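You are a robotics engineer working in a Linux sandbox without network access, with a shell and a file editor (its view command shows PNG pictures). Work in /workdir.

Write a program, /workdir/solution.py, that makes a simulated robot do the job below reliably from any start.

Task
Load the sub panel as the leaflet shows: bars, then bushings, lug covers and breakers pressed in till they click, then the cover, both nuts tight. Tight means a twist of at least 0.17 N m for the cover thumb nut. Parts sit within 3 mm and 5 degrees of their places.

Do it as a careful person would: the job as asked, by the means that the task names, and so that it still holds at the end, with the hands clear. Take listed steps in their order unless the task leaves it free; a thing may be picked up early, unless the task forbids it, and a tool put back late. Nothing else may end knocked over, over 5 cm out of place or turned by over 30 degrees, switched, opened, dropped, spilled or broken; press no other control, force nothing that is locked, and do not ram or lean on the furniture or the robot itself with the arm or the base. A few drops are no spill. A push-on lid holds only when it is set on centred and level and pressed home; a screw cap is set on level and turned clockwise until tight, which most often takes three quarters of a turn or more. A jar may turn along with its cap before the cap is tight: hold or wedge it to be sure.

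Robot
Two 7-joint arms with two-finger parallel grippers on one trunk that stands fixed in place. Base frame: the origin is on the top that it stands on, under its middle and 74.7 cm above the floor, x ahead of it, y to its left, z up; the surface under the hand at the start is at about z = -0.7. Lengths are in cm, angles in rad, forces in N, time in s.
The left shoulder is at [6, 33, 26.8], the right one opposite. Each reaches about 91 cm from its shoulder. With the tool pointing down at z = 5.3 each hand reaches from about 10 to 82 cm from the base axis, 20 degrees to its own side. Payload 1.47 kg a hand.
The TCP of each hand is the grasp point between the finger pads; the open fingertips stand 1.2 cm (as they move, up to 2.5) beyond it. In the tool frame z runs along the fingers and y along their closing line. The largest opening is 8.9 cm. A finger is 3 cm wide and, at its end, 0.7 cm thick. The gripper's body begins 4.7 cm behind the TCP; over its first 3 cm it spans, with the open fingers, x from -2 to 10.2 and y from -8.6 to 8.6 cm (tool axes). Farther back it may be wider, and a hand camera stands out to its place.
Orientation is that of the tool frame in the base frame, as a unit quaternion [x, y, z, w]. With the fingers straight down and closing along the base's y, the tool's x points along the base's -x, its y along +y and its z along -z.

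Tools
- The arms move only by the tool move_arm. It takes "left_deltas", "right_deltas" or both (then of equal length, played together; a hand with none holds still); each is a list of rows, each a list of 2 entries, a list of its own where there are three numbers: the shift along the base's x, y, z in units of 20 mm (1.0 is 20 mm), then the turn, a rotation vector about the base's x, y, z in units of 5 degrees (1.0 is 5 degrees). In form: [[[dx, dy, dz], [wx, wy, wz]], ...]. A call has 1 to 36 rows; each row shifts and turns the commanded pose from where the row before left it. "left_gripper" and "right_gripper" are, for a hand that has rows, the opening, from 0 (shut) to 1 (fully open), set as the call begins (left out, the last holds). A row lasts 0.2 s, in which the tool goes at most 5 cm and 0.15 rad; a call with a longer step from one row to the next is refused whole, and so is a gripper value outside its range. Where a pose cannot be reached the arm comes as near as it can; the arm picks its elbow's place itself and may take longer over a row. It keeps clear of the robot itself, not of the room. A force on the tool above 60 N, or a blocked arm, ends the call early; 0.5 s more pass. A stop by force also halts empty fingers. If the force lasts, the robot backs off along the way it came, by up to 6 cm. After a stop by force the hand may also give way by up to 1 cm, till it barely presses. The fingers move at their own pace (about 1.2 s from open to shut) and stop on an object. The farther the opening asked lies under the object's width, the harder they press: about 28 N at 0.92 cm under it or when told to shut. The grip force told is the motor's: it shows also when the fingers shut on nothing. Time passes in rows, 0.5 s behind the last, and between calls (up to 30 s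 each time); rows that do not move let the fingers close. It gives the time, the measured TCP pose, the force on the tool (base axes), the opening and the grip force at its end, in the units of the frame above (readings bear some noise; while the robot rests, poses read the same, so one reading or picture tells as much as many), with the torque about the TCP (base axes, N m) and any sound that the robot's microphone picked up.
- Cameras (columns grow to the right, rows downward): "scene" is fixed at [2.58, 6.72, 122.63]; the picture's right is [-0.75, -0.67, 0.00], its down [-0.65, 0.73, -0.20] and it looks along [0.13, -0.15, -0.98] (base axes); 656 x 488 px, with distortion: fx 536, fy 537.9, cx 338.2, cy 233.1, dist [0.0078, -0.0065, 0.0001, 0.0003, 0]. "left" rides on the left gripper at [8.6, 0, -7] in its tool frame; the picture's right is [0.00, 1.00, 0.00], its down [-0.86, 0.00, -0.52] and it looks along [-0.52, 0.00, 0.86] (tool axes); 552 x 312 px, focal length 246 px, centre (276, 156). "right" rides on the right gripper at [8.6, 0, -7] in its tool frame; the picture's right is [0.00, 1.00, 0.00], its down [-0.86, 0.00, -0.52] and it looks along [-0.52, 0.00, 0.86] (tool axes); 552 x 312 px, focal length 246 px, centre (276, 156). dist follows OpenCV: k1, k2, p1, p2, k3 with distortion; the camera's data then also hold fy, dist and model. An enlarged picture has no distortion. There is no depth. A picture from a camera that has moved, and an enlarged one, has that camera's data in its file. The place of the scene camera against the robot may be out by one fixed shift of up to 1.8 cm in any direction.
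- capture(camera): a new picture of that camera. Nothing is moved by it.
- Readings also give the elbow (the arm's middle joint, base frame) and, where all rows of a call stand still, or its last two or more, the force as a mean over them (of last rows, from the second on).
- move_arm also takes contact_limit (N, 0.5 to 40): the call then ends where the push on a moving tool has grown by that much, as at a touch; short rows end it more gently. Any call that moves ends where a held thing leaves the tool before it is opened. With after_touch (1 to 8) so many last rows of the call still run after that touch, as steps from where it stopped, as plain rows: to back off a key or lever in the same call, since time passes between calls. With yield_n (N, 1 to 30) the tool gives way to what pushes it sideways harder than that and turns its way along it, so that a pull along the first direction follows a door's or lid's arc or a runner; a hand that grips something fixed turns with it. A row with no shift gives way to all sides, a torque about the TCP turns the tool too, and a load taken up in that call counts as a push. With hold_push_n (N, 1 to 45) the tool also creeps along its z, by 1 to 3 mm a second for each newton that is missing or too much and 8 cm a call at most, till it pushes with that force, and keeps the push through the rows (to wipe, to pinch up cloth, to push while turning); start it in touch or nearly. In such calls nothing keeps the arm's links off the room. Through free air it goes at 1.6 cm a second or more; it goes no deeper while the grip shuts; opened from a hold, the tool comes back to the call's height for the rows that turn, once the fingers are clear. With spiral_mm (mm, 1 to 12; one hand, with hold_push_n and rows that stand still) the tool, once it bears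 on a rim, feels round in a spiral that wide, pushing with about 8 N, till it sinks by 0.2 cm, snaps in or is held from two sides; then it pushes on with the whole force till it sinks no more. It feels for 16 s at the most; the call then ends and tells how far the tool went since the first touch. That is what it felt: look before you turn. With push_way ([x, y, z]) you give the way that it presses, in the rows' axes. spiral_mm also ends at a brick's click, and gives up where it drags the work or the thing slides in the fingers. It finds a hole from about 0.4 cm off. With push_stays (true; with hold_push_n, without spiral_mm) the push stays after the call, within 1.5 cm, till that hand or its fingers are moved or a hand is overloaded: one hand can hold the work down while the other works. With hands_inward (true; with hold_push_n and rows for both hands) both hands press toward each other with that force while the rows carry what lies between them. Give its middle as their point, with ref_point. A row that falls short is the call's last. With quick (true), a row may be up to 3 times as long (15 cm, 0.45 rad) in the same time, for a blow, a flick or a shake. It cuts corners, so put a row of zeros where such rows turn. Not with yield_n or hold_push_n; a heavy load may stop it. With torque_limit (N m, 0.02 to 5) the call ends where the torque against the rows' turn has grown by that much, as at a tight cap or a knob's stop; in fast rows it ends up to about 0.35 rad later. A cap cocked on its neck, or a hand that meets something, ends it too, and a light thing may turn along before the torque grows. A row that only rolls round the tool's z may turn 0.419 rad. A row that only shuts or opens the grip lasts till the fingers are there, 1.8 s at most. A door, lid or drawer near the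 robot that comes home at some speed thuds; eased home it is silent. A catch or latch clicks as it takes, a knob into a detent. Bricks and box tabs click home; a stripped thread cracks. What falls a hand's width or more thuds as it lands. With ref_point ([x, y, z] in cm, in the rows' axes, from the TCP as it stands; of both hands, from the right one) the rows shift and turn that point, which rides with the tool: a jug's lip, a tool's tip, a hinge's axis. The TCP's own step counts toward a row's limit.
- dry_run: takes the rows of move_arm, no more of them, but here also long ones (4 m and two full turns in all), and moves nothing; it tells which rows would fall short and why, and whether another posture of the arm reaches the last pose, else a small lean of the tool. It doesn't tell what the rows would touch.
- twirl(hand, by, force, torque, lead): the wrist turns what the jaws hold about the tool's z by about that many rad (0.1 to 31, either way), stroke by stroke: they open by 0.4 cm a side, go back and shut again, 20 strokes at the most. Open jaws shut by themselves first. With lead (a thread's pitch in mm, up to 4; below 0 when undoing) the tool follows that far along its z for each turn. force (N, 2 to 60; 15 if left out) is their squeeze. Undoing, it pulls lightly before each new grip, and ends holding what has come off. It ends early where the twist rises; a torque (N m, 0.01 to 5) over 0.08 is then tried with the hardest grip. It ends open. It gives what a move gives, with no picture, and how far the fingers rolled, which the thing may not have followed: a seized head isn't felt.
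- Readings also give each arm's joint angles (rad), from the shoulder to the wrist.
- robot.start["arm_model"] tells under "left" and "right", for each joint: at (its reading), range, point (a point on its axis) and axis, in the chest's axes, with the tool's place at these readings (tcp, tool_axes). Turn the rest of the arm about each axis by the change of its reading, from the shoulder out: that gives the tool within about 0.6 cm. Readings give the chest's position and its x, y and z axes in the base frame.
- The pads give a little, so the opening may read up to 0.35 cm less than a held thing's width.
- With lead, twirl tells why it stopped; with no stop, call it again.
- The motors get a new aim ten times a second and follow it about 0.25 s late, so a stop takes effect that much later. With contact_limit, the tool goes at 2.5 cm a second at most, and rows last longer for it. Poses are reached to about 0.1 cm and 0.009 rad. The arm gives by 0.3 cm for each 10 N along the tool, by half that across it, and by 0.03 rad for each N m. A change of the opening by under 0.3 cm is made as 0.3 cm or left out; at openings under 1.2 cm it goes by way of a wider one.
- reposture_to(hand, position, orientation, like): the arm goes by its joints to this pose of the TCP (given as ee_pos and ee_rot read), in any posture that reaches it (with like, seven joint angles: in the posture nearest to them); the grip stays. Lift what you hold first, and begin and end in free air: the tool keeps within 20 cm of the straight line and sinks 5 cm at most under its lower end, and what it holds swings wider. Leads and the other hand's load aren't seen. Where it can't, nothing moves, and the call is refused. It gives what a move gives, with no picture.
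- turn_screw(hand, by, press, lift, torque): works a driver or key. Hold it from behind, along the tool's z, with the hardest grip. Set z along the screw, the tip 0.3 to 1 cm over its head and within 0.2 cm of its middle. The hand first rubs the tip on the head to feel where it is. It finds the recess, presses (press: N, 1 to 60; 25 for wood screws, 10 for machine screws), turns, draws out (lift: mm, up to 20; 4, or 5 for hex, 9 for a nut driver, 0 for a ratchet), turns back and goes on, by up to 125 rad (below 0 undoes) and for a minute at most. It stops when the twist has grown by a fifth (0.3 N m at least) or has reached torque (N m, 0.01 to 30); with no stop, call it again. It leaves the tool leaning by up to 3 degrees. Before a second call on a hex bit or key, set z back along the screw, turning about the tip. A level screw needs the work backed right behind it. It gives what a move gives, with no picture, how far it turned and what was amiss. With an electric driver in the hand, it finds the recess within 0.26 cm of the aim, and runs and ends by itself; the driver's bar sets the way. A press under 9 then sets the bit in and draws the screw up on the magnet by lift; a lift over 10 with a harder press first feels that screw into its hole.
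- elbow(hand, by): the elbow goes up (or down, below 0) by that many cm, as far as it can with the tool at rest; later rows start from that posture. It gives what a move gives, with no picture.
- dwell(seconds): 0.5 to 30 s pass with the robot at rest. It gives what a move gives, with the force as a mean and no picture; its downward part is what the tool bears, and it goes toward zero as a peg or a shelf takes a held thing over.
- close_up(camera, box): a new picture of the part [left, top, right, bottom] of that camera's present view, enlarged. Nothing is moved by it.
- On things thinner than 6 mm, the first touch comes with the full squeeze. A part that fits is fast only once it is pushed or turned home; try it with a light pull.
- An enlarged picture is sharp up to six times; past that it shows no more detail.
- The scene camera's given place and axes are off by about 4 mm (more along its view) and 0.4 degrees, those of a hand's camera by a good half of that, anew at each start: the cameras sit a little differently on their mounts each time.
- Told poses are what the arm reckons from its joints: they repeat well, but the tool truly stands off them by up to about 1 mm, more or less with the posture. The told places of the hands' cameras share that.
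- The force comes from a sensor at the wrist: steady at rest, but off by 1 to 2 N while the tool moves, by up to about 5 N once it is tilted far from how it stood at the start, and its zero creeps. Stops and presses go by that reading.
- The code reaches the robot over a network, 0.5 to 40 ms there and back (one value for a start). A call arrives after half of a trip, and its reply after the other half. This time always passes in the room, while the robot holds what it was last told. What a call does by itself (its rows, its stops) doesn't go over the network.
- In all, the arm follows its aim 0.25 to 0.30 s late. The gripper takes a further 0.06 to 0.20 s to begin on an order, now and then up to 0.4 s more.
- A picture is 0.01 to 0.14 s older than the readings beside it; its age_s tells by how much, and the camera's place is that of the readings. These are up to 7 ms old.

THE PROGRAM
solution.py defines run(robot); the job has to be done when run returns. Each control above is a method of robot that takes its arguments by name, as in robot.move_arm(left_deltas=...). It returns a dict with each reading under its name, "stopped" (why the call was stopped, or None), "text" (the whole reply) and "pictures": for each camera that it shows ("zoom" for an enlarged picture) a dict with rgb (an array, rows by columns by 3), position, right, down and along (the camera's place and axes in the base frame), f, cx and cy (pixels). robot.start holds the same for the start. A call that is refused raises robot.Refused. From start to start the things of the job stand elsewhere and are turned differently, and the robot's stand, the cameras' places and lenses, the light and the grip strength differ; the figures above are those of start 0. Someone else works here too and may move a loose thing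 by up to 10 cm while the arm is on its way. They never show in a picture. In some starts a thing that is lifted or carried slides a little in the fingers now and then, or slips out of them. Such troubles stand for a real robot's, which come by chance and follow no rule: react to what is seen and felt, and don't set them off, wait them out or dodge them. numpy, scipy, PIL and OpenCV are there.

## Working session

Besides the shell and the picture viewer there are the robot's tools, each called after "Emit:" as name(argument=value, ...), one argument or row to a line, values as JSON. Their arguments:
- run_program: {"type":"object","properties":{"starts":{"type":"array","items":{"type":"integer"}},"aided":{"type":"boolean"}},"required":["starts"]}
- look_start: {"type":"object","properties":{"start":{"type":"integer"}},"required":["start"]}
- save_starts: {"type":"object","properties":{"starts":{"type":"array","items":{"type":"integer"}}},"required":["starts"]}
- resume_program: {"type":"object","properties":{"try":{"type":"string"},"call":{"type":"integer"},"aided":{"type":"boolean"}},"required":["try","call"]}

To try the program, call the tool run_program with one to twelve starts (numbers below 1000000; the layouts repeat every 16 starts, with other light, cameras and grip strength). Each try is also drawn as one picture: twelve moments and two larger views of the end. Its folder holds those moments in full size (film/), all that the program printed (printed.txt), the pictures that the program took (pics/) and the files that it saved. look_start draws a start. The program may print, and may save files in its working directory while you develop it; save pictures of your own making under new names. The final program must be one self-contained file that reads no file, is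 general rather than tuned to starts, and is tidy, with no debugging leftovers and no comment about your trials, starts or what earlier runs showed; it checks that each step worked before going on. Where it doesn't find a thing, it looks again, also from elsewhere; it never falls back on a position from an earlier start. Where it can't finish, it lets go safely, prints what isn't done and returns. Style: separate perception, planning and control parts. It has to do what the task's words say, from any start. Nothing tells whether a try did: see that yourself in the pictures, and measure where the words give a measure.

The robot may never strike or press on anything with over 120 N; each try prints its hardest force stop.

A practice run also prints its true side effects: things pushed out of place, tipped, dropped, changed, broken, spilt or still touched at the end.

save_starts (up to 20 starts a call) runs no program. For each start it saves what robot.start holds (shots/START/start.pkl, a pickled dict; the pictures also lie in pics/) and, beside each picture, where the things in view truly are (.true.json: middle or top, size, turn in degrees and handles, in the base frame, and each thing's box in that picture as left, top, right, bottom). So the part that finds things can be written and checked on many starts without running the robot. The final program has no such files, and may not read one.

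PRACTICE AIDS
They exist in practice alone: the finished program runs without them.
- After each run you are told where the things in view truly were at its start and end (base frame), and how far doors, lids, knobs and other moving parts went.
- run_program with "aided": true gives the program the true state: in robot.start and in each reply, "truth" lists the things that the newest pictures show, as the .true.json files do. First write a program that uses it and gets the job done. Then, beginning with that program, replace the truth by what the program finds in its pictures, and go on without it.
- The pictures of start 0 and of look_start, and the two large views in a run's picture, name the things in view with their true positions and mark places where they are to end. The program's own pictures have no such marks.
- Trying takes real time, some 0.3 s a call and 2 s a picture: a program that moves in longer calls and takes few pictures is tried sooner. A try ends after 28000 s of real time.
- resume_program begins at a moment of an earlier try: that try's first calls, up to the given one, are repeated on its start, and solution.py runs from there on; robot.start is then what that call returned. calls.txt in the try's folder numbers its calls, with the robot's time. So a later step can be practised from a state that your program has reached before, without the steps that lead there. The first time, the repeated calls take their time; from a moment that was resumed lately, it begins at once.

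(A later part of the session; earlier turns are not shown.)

Emit:
run_program(
  starts=[20],
  aided=true,
)

```text
start 20: the program ran to its end; ended at 40 s after 70 calls; force stops 0; side effects: none; picture: runs/008_start20/film.png
truly, at the start (base frame, cm): silver neutral bar middle [33.1, -47.7, 0.2], turned 152.0 degrees; copper ground bar middle [53.5, -38.9, 0.2], turned -28.0 degrees; gray panel cover middle [31.2, 44.5, 2.1], turned 99.0 degrees; black double breaker middle [15.0, 6.6, 1.9], turned -15.0 degrees; gray single breaker middle [12.5, -4.8, 0.7], turned 9.0 degrees; black single breaker middle [47.8, -12.5, 0.7], turned 44.0 degrees; gray double breaker middle [57.8, -27.8, 1.9], turned -46.0 degrees; white single breaker middle [28.8, -29.9, 0.7], turned -28.0 degrees; black single breaker middle [41.1, -27.1, 0.7], turned -128.0 degrees; black cable bushing middle [43.6, 16.6, 0.6], turned -4.0 degrees; yellow lug cover middle [48.2, 2.8, 0.5], turned -122.0 degrees; cover thumb nut middle [47.2, 34.2, 0.2], turned -25.0 degrees; black cable bushing middle [54.2, 5.1, 0.6], turned -23.0 degrees; yellow lug cover middle [49.3, 24.2, 0.5], turned -166.0 degrees; leaflet middle [68.2, -0.2, 12.7], turned -90.0 degrees
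truly, at the end (base frame, cm): silver neutral bar middle [33.1, -47.7, 0.2], turned 152.0 degrees; copper ground bar middle [53.5, -38.9, 0.2], turned -28.0 degrees; gray panel cover middle [31.2, 44.5, 2.1], turned 99.0 degrees; black double breaker middle [15.0, 6.6, 1.9], turned -15.0 degrees; gray single breaker middle [12.5, -4.8, 0.7], turned 9.0 degrees; black single breaker middle [47.8, -12.5, 0.7], turned 44.0 degrees; gray double breaker middle [57.8, -27.8, 1.9], turned -46.0 degrees; white single breaker middle [28.8, -29.9, 0.7], turned -28.0 degrees; black single breaker middle [41.1, -27.1, 0.7], turned -128.0 degrees; black cable bushing middle [43.6, 16.6, 0.6], turned -4.0 degrees; yellow lug cover middle [48.2, 2.8, 0.5], turned -122.0 degrees; cover thumb nut middle [47.2, 34.2, 0.2], turned -25.0 degrees; black cable bushing middle [54.2, 5.1, 0.6], turned -23.0 degrees; yellow lug cover middle [49.3, 24.2, 0.5], turned -166.0 degrees; panel cover rest middle [32.1, 39.9, 0.1], turned -85.0 degrees
1 -0.04  0.   -0.01 -0.    0.01] [ 0.05 -0.02  0.01 -0.    0.    0.  ] 10.9
right 5 0.56 1 0.03 [-0.91  0.11  0.    1.58  0.54  1.67 -1.66] err [ 0.01 -0.   -0.02  0.    0.    0.   -0.01] [ 0.18  0.11 -0.01  0.    0.    0.  ] 13.2
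right 6 0.35 1 0.02 [-0.33 -0.08  0.    1.81  0.54  1.7  -1.88] err [ 0.02  0.   -0.02 -0.   -0.    0.   -0.  ] [-0.    0.14 -0.03 -0.   -0.   -0.  ] 15.5
right 7 0.76 1 0.02 [ 0.23 -0.67  0.    2.28  0.48  1.75 -2.11] err [-0.01  0.    0.01 -0.    0.    0.01 -0.  ] [-0.04  0.08  0.02  0.   -0.   -0.  ] 17.8
right 6 0.52 1 0.03 [ 0.39 -0.06  0.    1.83  0.56  1.29 -1.29] err [-0.04  0.    0.04 -0.    0.    0.01 -0.  ] [-0.    0.02 -0.01 -0.   -0.   -0.  ] 20.3
right 4 0.66 1 0.02 [-1.07 -0.49  0.    2.12  0.    1.51 -1.07] err [ 0.02  0.   -0.02 -0.   -0.01  0.    0.01] [ 0.06  0.03  0.   -0.    0.   -0.  ] 23.6
left 3 0.46 1 0.02 [-1.66 -0.17  0.    1.9   0.45  1.96 -2.39] err [ 0.07 -0.   -0.07  0.   -0.   -0.01  0.01] [-0.05  0.04 -0.02 -0.    0.   -0.  ] 25.0
left 3 0.59 1 0.02 [-0.91  0.11  0.    1.58  0.54  1.67 -1.66] err [-0.02 -0.    0.02  0.   -0.    0.   -0.  ] [ 0.15 -0.08 -0.   -0.    0.    0.  ] 27.5
left 2 0.36 1 0.03 [-0.33 -0.08  0.    1.81  0.54  1.7  -1.88] err [-0.  0.  0. -0.  0.  0. -0.] [-0.   -0.13  0.03  0.   -0.    0.  ] 29.8
left 1 0.76 1 0.02 [ 0.23 -0.67  0.    2.28  0.48  1.75 -2.11] err [-0.01 -0.    0.01 -0.    0.    0.   -0.01] [-0.07 -0.02 -0.04  0.    0.   -0.  ] 32.0
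left 0 0.38 1 0.02 [ 0.9  -0.19  0.    1.85  0.35  1.76 -2.22] err [-0.03 -0.    0.02 -0.    0.    0.   -0.01] [-0.05  0.05 -0.05  0.    0.    0.  ] 33.7
left 3 0.79 1 0.04 [-1.07 -0.49  0.    2.12  0.    1.51 -1.85] err [ 0.06 -0.   -0.04  0.   -0.02 -0.    0.02] [-0.07  0.07  0.   -0.    0.    0.  ] 39.9
time: 39.9
left_ee_pos: [22.07, 61.93, 36.0]
left_ee_rot: [0.923, -0.385, 0.0, -0.001]
left_wrist_force: [0.0, -0.1, 0.1]
left_wrist_torque: [-0.02, 0.0, 0.0]
left_opening: 8.87
left_grip_force: 0.0
left_joint angles: [-1.009, -0.492, -0.04, 2.126, -0.017, 1.506, -1.834]
left_elbow: [0.9, 25.29, 55.11]
right_ee_pos: [21.96, -62.01, 35.97]
right_ee_rot: [1.0, 0.002, -0.001, -0.002]
right_wrist_force: [0.0, 0.3, -0.1]
right_wrist_torque: [-0.04, 0.0, 0.0]
right_opening: 8.87
right_grip_force: 0.0
right_joint angles: [-1.042, -0.487, -0.019, 2.121, -0.009, 1.511, -1.061]
right_elbow: [1.3, -25.19, 55.18]
chest position: [-0.0, 0.01, 26.8]
chest axes: [[1.0, 0.0, 0.0], [0.0, 1.0, 0.0], [0.0, 0.0, 1.0]]
head pan, tilt: [0.117, 1.096]
```

```bash
cd /workdir; ls -la; ls src dev runs
```

```text
total 76
drwxr-xr-x  8 agent agent  4096 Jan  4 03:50 .
drwxr-xr-x 22 root  root   4096 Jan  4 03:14 ..
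drwxr-xr-x  2 agent agent  4096 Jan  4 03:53 dev
-rw-r--r--  1 agent agent   585 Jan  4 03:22 mont.py
drwxr-xr-x  2 agent agent  4096 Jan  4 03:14 pics
drwxr-xr-x  9 agent agent  4096 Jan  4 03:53 runs
drwxr-xr-x 18 agent agent  4096 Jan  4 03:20 shots
-rw-r--r--  1 agent agent 33546 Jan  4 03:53 solution.py
drwxr-xr-x  2 agent agent  4096 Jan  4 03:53 src
drwxr-xr-x  3 agent agent  4096 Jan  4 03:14 start0
dev:
V1.pkl
chk_grip.py
kin0.py
kin1.py
pole.py
t_cam.py
t_kin.py
tl.py
tri1.py
x1.py
x2.py
x3.py
x4.py
x5.py
x_base.py

runs:
002_start4
003_start4
004_start4
005_start4
006_start4
007_start4
008_start20

src:
a_geometry.py
b_models.py
d_motion.py
f_control.py
```

```bash
cd /workdir; cat src/a_geometry.py src/b_models.py
```

```text
"""Load the sub panel: bars, bushings, lug covers, breakers, cover and nuts.

The file has five parts: geometry and models, perception, planning, control,
and the job itself. Lengths are in cm, forces in N, poses are 4 x 4 matrices
in the base frame unless a name or comment says otherwise.
"""
import heapq
import itertools
from dataclasses import dataclass, field
from functools import lru_cache

import cv2
import numpy as np
from scipy import ndimage
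from scipy.spatial.transform import Rotation

RANDOM = np.random.default_rng(0)


class Trouble(Exception):
    """A step did not work out; the caller may try it another way."""


# =============================================================================
# Geometry
# =============================================================================

def shift(x=0.0, y=0.0, z=0.0):
    pose = np.eye(4)
    pose[:3, 3] = x, y, z
    return pose


def twist(step):
    """The pose of a shift step[:3] and a rotation vector step[3:]."""
    pose = shift(*step[:3])
    pose[:3, :3] = Rotation.from_rotvec(step[3:]).as_matrix()
    return pose


def turn(axis, degrees):
    step = np.zeros(6)
    step[3 + "xyz".index(axis)] = np.radians(degrees)
    return twist(step)


def inverse(pose):
    return np.linalg.inv(pose)


def moved(pose, points):
    """Points (n, 3) carried by one pose, or by each of a stack of poses."""
    return points @ np.swapaxes(pose[..., :3, :3], -1, -2) + pose[..., None, :3, 3]


def gap(start, end):
    """Shift and rotation vector, in base axes, from one pose to another."""
    spin = end[..., :3, :3] @ np.swapaxes(start[..., :3, :3], -1, -2)
    return np.concatenate([end[..., :3, 3] - start[..., :3, 3],
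                           Rotation.from_matrix(spin).as_rotvec()], axis=-1)


def nudged(pose, step):
    """The pose after a shift and a turn about its own origin, in base axes."""
    return shift(*pose[:3, 3]) @ twist(step) @ shift(*-pose[:3, 3]) @ pose


def raised(pose, height):
    return shift(z=height) @ pose


def heading(pose):
    """Direction of the pose's x axis on the table, in degrees."""
    return np.degrees(np.arctan2(pose[1, 0], pose[0, 0]))


def length(vectors):
    return np.linalg.norm(vectors, axis=-1)


def spread(half, spacing):
    """Evenly spaced values from -half to half, both ends included."""
    return np.linspace(-half, half, int(np.ceil(2 * half / spacing)) + 1)


class Shape:
    """A set of boxes and cylinders. One without height is a flat mark."""

    def __init__(self, poses=(), halves=(), rounds=()):
        self.poses = np.reshape(poses, (-1, 4, 4))
        self.halves = np.reshape(halves, (-1, 3)).astype(float)
        self.rounds = np.array(rounds, bool)

    def __add__(self, other):
        return Shape(np.concatenate([self.poses, other.poses]),
                     np.concatenate([self.halves, other.halves]),
                     np.concatenate([self.rounds, other.rounds]))

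    def at(self, pose):
        return Shape(pose @ self.poses, self.halves, self.rounds)

    def grown(self, margin):
        solid = self.halves[:, 2] > 0
        return Shape(self.poses[solid], self.halves[solid] + margin, self.rounds[solid])

    def solids(self):
        for pose, half, is_round in zip(self.poses, self.halves, self.rounds):
            if half[2] > 0:
                yield pose, half, is_round

    def distance(self, points, reach=10.0):
        """Signed distance of each point from the solids, at most reach."""
        flat = points.reshape(-1, 3).astype(np.float32).T.copy()
        nearest = np.full(flat.shape[1], reach, np.float32)
        for pose, half, is_round in self.solids():
            bound = np.abs(pose[:3, :3]) @ half + reach
            close = np.flatnonzero((np.abs(flat[0] - np.float32(pose[0, 3])) < bound[0])
                                   & (np.abs(flat[1] - np.float32(pose[1, 3])) < bound[1])
                                   & (np.abs(flat[2] - np.float32(pose[2, 3])) < bound[2]))
            local = pose[:3, :3].T @ (flat[:, close] - pose[:3, 3:])
            over = np.abs(local) - half[:, None]
            if is_round:
                over = np.stack([np.hypot(local[0], local[1]) - half[0], over[2]])
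            outside = np.sqrt((np.maximum(over, 0) ** 2).sum(0))
            nearest[close] = np.minimum(nearest[close], outside + np.minimum(over.max(0), 0))
        return nearest.reshape(points.shape[:-1])

    def hides(self, eye, points):
        """Whether a solid lies between the eye and each point."""
        hidden = np.zeros(len(points), bool)
        for pose, half, is_round in self.solids():
            origin = (eye - pose[:3, 3]) @ pose[:3, :3]
            rays = ((points - eye) @ pose[:3, :3]).T + 1e-9
            near = (-np.sign(rays) * half[:, None] - origin[:, None]) / rays
            far = (np.sign(rays) * half[:, None] - origin[:, None]) / rays
            enter, leave = np.maximum(near.max(0), 0), np.minimum(far.min(0), 1)
            if is_round:
                square = rays[0] ** 2 + rays[1] ** 2
                middle = -(origin[:2] @ rays[:2]) / square
                root = middle ** 2 - (origin[:2] @ origin[:2] - half[0] ** 2) / square
                root = np.sqrt(np.maximum(root, 0))
                enter, leave = np.maximum(enter, middle - root), np.minimum(leave, middle + root)
            hidden |= enter < leave
        return hidden

    def skin(self, spacing):
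        """Points all over the surfaces of the solids."""
        parts = []
        for pose, half, is_round in self.solids():
            grid = np.stack(np.meshgrid(*[spread(h, spacing) for h in half]), -1).reshape(-1, 3)
            grid = grid[(np.abs(grid) > half - 1e-6).any(1)]
            if is_round:
                grid[:, :2] *= np.minimum(1, half[0] / (length(grid[:, :2]) + 1e-9))[:, None]
            parts.append(moved(pose, grid))
        return np.concatenate(parts)

    def outline(self, eye, spacing):
        """Points and directions of the edges that show to the eye."""
        points, tangents = [], []
        for pose, half, is_round in zip(self.poses, self.halves, self.rounds):
            edges = cylinder_edges if is_round else box_edges
            for spots, tangent in edges(half, (eye - pose[:3, 3]) @ pose[:3, :3], spacing):
                points.append(moved(pose, spots))
                tangents.append(np.broadcast_to(tangent, spots.shape) @ pose[:3, :3].T)
        if not points:
            return np.zeros((0, 3)), np.zeros((0, 3))
        points, tangents = np.concatenate(points), np.concatenate(tangents)
        free = ~self.grown(-0.02).hides(eye, points)
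        return points[free], tangents[free]


def stations(half, spacing):
    """Places along an edge that keep clear of its ends."""
    count = max(1, int(round(2 * half / spacing)))
    return (np.arange(count) + 0.5 - count / 2) * 2 * max(half - 0.1, half / 2) / count


def box_edges(half, eye, spacing):
    for axis in range(3):
        first, second = (axis + 1) % 3, (axis + 2) % 3
        for signs in itertools.product((-1, 1), repeat=2):
            corner = np.zeros(3)
            corner[[first, second]] = np.array(signs)
            if half[2] == 0:
                shows = corner[2] > 0 and eye[2] > 0
            else:
                shows = (corner * eye > half)[[first, second]].any()
            if shows and half[axis] > 0.2:
                tangent = np.eye(3)[axis]
                yield corner * half + stations(half[axis], spacing)[:, None] * tangent, tangent


def cylinder_edges(half, eye, spacing):
    radius, up = half[0], np.array([0.0, 0.0, 1.0])
    angles = np.linspace(0, 2 * np.pi, max(8, int(2 * np.pi * radius / spacing)), endpoint=False)
    out = np.stack([np.cos(angles), np.sin(angles), 0 * angles], 1)
    for sign in (1, -1) if half[2] else (1,):
        shows = (sign * eye[2] > half[2]) | ((out @ eye > radius) & (half[2] > 0))
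        yield out[shows] * radius + sign * half[2] * up, np.cross(up, out[shows])
    away = np.hypot(eye[0], eye[1])
    if half[2] > 0.2 and away > 2 * radius:
        for sign in (1, -1):
            angle = np.arctan2(eye[1], eye[0]) + sign * np.arccos(radius / away)
            foot = radius * np.array([np.cos(angle), np.sin(angle), 0])
            yield foot + stations(half[2], spacing)[:, None] * up, up


def box(x, y, z):
    """A box from a (low, high) pair, or from a half width, along each axis."""
    ends = np.array([sorted(a) if np.ndim(a) else (-a, a) for a in (x, y, z)], float)
    return Shape(shift(*ends.mean(1)), (ends[:, 1] - ends[:, 0]) / 2, [False])


def cylinder(x, y, diameter, z):
    return Shape(shift(x, y, np.mean(z)), [diameter / 2, diameter / 2, (z[1] - z[0]) / 2], [True])


def union(shapes):
    return sum(shapes, Shape())


# =============================================================================
# Models: the panel, its parts and the robot
# =============================================================================
# The panel's frame lies on the table under its middle. Its x runs along the
# row of breakers, away from the lugs; its y points to the neutral bar.

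FLOOR, PAN, RIM = 2.0, 4.42, 8.7
PITCH = 2.54
PIN_X, PIN_Y, POST_TOP = 5.5, 6.3, 4.3
HOLE_X, HOLE_Y = 12.6, 3.0
LUG_X, LUG_Y, LUG_FOOT = -12.78, 2.6, 4.0
STUDS, STUD_TOP = ((-13.6, 7.1), (13.6, -7.1)), 10.3
COVER_THICK, KNOB_Y = 0.3, 5.3
SHOULDER, FACE = 4.2, 5.6
LABEL_Y = (-0.55, 1.25)
# The row of breakers: the colour of each label, its middle and its poles.
WAYS = (("red", -3.0, 2), ("orange", -1.5, 1), ("blue", -0.5, 1),
        ("green", 1.0, 2), ("white", 2.5, 1), ("blue", 3.5, 1))

LABELS = union(box((x * PITCH - n * PITCH / 2 + 0.2, x * PITCH + n * PITCH / 2 - 0.2),
                   LABEL_Y, (PAN, PAN)) for _, x, n in WAYS)
CASE = union([box(15.2, (8.5 * s, 8.7 * s), (FLOOR - 0.2, RIM)) for s in (-1, 1)]
             + [box((15.0 * s, 15.2 * s), 8.7, (FLOOR - 0.2, RIM)) for s in (-1, 1)]
             + [box(15.0, 8.5, (FLOOR - 0.2, FLOOR))])
BATTENS = union(box((7.2 * s, 11.0 * s), 11.3, (0, FLOOR - 0.2)) for s in (-1, 1))
INSIDE = union(
    [box(10.35, 3.9, (FLOOR, PAN)), box((-13.6, -10.35), 3.9, (FLOOR, 3.6))]
    + [box(10.35, (3.9 * s, 4.15 * s), (FLOOR, 5.0)) for s in (-1, 1)]
    + [box((x * PITCH - 0.07, x * PITCH + 0.07), (2.0, 3.3), (PAN, 5.3))
       for x in np.arange(-3.5, 4)]
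    + [cylinder(PIN_X * a, PIN_Y * b, d, z) for a in (-1, 1) for b in (-1, 1)
       for d, z in ((1.3, (FLOOR, POST_TOP)), (0.5, (POST_TOP, 5.5)))]
    + [box((LUG_X - 0.7, LUG_X + 0.7), (LUG_Y * s - 0.7, LUG_Y * s + 0.7), (3.6, 5.1))
       for s in (-1, 1)]
    + [cylinder(HOLE_X, HOLE_Y * s, 2.25, (FLOOR, FLOOR)) for s in (-1, 1)]
    + [cylinder(x, y, d, z) for x, y in STUDS
       for d, z in ((1.4, (FLOOR, RIM)), (0.6, (RIM, STUD_TOP)))])
PANEL = CASE + INSIDE + LABELS

# The leaflet's frame lies under the middle of its front edge, x pointing behind it.
LEAFLET_FACE = box((0, 29.7), 21.0, (-0.2, 0)).at(turn("y", -63))
LEAFLET = LEAFLET_FACE + box((7, 19.5), 16.0, (0, 12))


def breaker_shape(poles):
    """Upright, with the slot that takes the stab toward +y."""
    side = poles * PITCH / 2 - 0.03
    return (box(side, 3.8, (0, SHOULDER)) + box(side, 2.2, (SHOULDER, FACE))
            + box(side - 0.7, (-1.2, -0.4), (FACE, 6.6)))


BAR = (box(7.0, 0.55, (0, 1.6))
       + union(cylinder(PIN_X * s, 0, 0.65, (1.6, 1.6)) for s in (-1, 1)))
BUSHING = (cylinder(0, 0, 2.9, (0.8, 2.3)) + cylinder(0, 0, 2.15, (0, 0.8))
           + cylinder(0, 0, 1.6, (2.3, 2.3)))
LUG_COVER = box(1.05, 1.05, (0, 2.1)) + box(0.75, 0.75, (0, 0)).at(turn("x", 180))
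NUT = cylinder(0, 0, 2.65, (0, 1.5)) + cylinder(0, 0, 0.66, (1.5, 1.5))
COVER = union(
    [box(15.5, 9.0, (0, COVER_THICK)), box(10.27, 2.35, (COVER_THICK, COVER_THICK))]
    + [cylinder(x, y, 0.85, (COVER_THICK, COVER_THICK)) for x, y in STUDS]
    + [cylinder(0, KNOB_Y * s, d, z) for s in (-1, 1)
       for d, z in ((1.4, (COVER_THICK, 1.4)), (2.2, (1.4, 2.6)))])

# What belongs to the robot's stand: the camera mast and the arms' base plates.
MAST = (cylinder(0, 0, 11.0, (-2, 9)) + box((-11, 7.5), 3.0, (9, 12))
        + cylinder(0, 0, 5.0, (0, 70)).at(shift(-0.5, 0, 11) @ turn("y", -12))
        + box((-24, 0), 9.0, (70, 92)))
PLATES = union(box((-3, 13.6), (25.4 * s, 40.6 * s), (-2, 0))
               + cylinder(6, 33 * s, 12.8, (0, 1.2)) for s in (-1, 1))

OPEN = 8.88
CAMERA = np.array([[0, -0.8555, -0.5178, 8.6], [1, 0, 0, 0],
                   [0, -0.5178, 0.8555, -7.0], [0, 0, 0, 1]])
# Capsules round the right arm standing straight up, from its shoulder: the
# number of joints before the link, two ends and a radius.
LINKS = ((0, (0, 0, -22), (0, 0, -11), 5.0),
         (1, (0, 0, -11), (0, 0, 0), 5.0), (1, (0, 0, 0), (0, 5, 0), 5.2),
         (2, (0, 8.5, 0), (0, 8.5, 11), 5.2), (2, (0, 8.5, 11), (0, 0, 15), 5.0),
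         (3, (0, 0, 17), (5, 0, 28.5), 5.0), (3, (5.25, 0, 29.3), (5.25, -4, 29.3), 5.0),
         (4, (5.25, -8.5, 29.3), (-1, -8, 39), 4.6), (4, (-1, -8, 39), (-2.5, 0, 42), 4.6),
         (4, (-2.5, 0, 42), (-2.5, 0, 49), 4.5),
         (5, (-2.5, 0, 49), (-2.5, -6.5, 58), 3.6), (5, (-2.5, -6.5, 58), (-2.5, -6, 63.5), 4.0),
         (6, (-2.5, -4, 63.5), (-2.5, 0, 63.5), 4.6), (6, (-2.5, 0, 63.5), (-10.1, 0, 62), 4.5),
         (6, (-10.1, 0, 61), (-10.1, 0, 71), 4.3))


def fingertip(opening):
    """How far the fingertips stand beyond the TCP; they swing on 5.5 cm links."""
    return np.sqrt(5.5 ** 2 - (opening / 2 - 0.89) ** 2) - 3.0


def strut(start, end, half_x, half_thick):
    """A box between two (y, z) places of the tool frame."""
    (y, z), along = np.add(start, end) / 2, np.subtract(end, start)
    angle = np.degrees(np.arctan2(along[1], along[0]))
    return box(half_x, length(along) / 2, half_thick).at(shift(0, y, z) @ turn("x", angle))


def fingers_shape(opening):
    y, tip = opening / 2, fingertip(opening)
    elbow = (np.interp(opening, (0, 2.9, 5.3, OPEN), (4.8, 6.1, 7.1, 8.2)),
             np.interp(opening, (0, 2.9, 5.3, OPEN), (-4.0, -4.5, -5.3, -6.8)))
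    joint, heel = (y + 1.05, tip - 4.6), (y + 2.9, tip - 6.2)
    finger = (box(1.5, (y, y + 0.65), (tip - 3.9, tip))
              + box(0.85, (y + 0.65, y + 1.25), (tip - 3.9, tip - 1.0))
              + box(1.4, (y + 0.3, y + 1.7), (tip - 5.3, tip - 3.9))
              + strut(joint, heel, 1.3, 0.65) + strut(heel, elbow, 0.7, 0.6)
              + strut(np.add(elbow, (0.1, 0.4)), (3.5, -9.3), 0.7, 0.55)
              + strut(joint, (2.0, -7.6), 1.4, 0.6))
    return finger + finger.at(turn("z", 180))


HOUSING = (box(2.6, 5.2, (-8.0, -4.7)) + box(3.5, 5.2, (-15.0, -8.0))
           + box((-5.7, -3.3), 1.7, (-11.8, -7.8)))
CAMERA_CASE = box(1.3, 1.3, (-2.7, -0.2)).at(CAMERA) + box((3.5, 8), 0.6, (-12, -8.5))


@lru_cache(maxsize=None)
def gripper_points(opening):
    return np.concatenate([fingers_shape(opening).skin(0.8), HOUSING.skin(1.8),
                           CAMERA_CASE.skin(1.4)])
```

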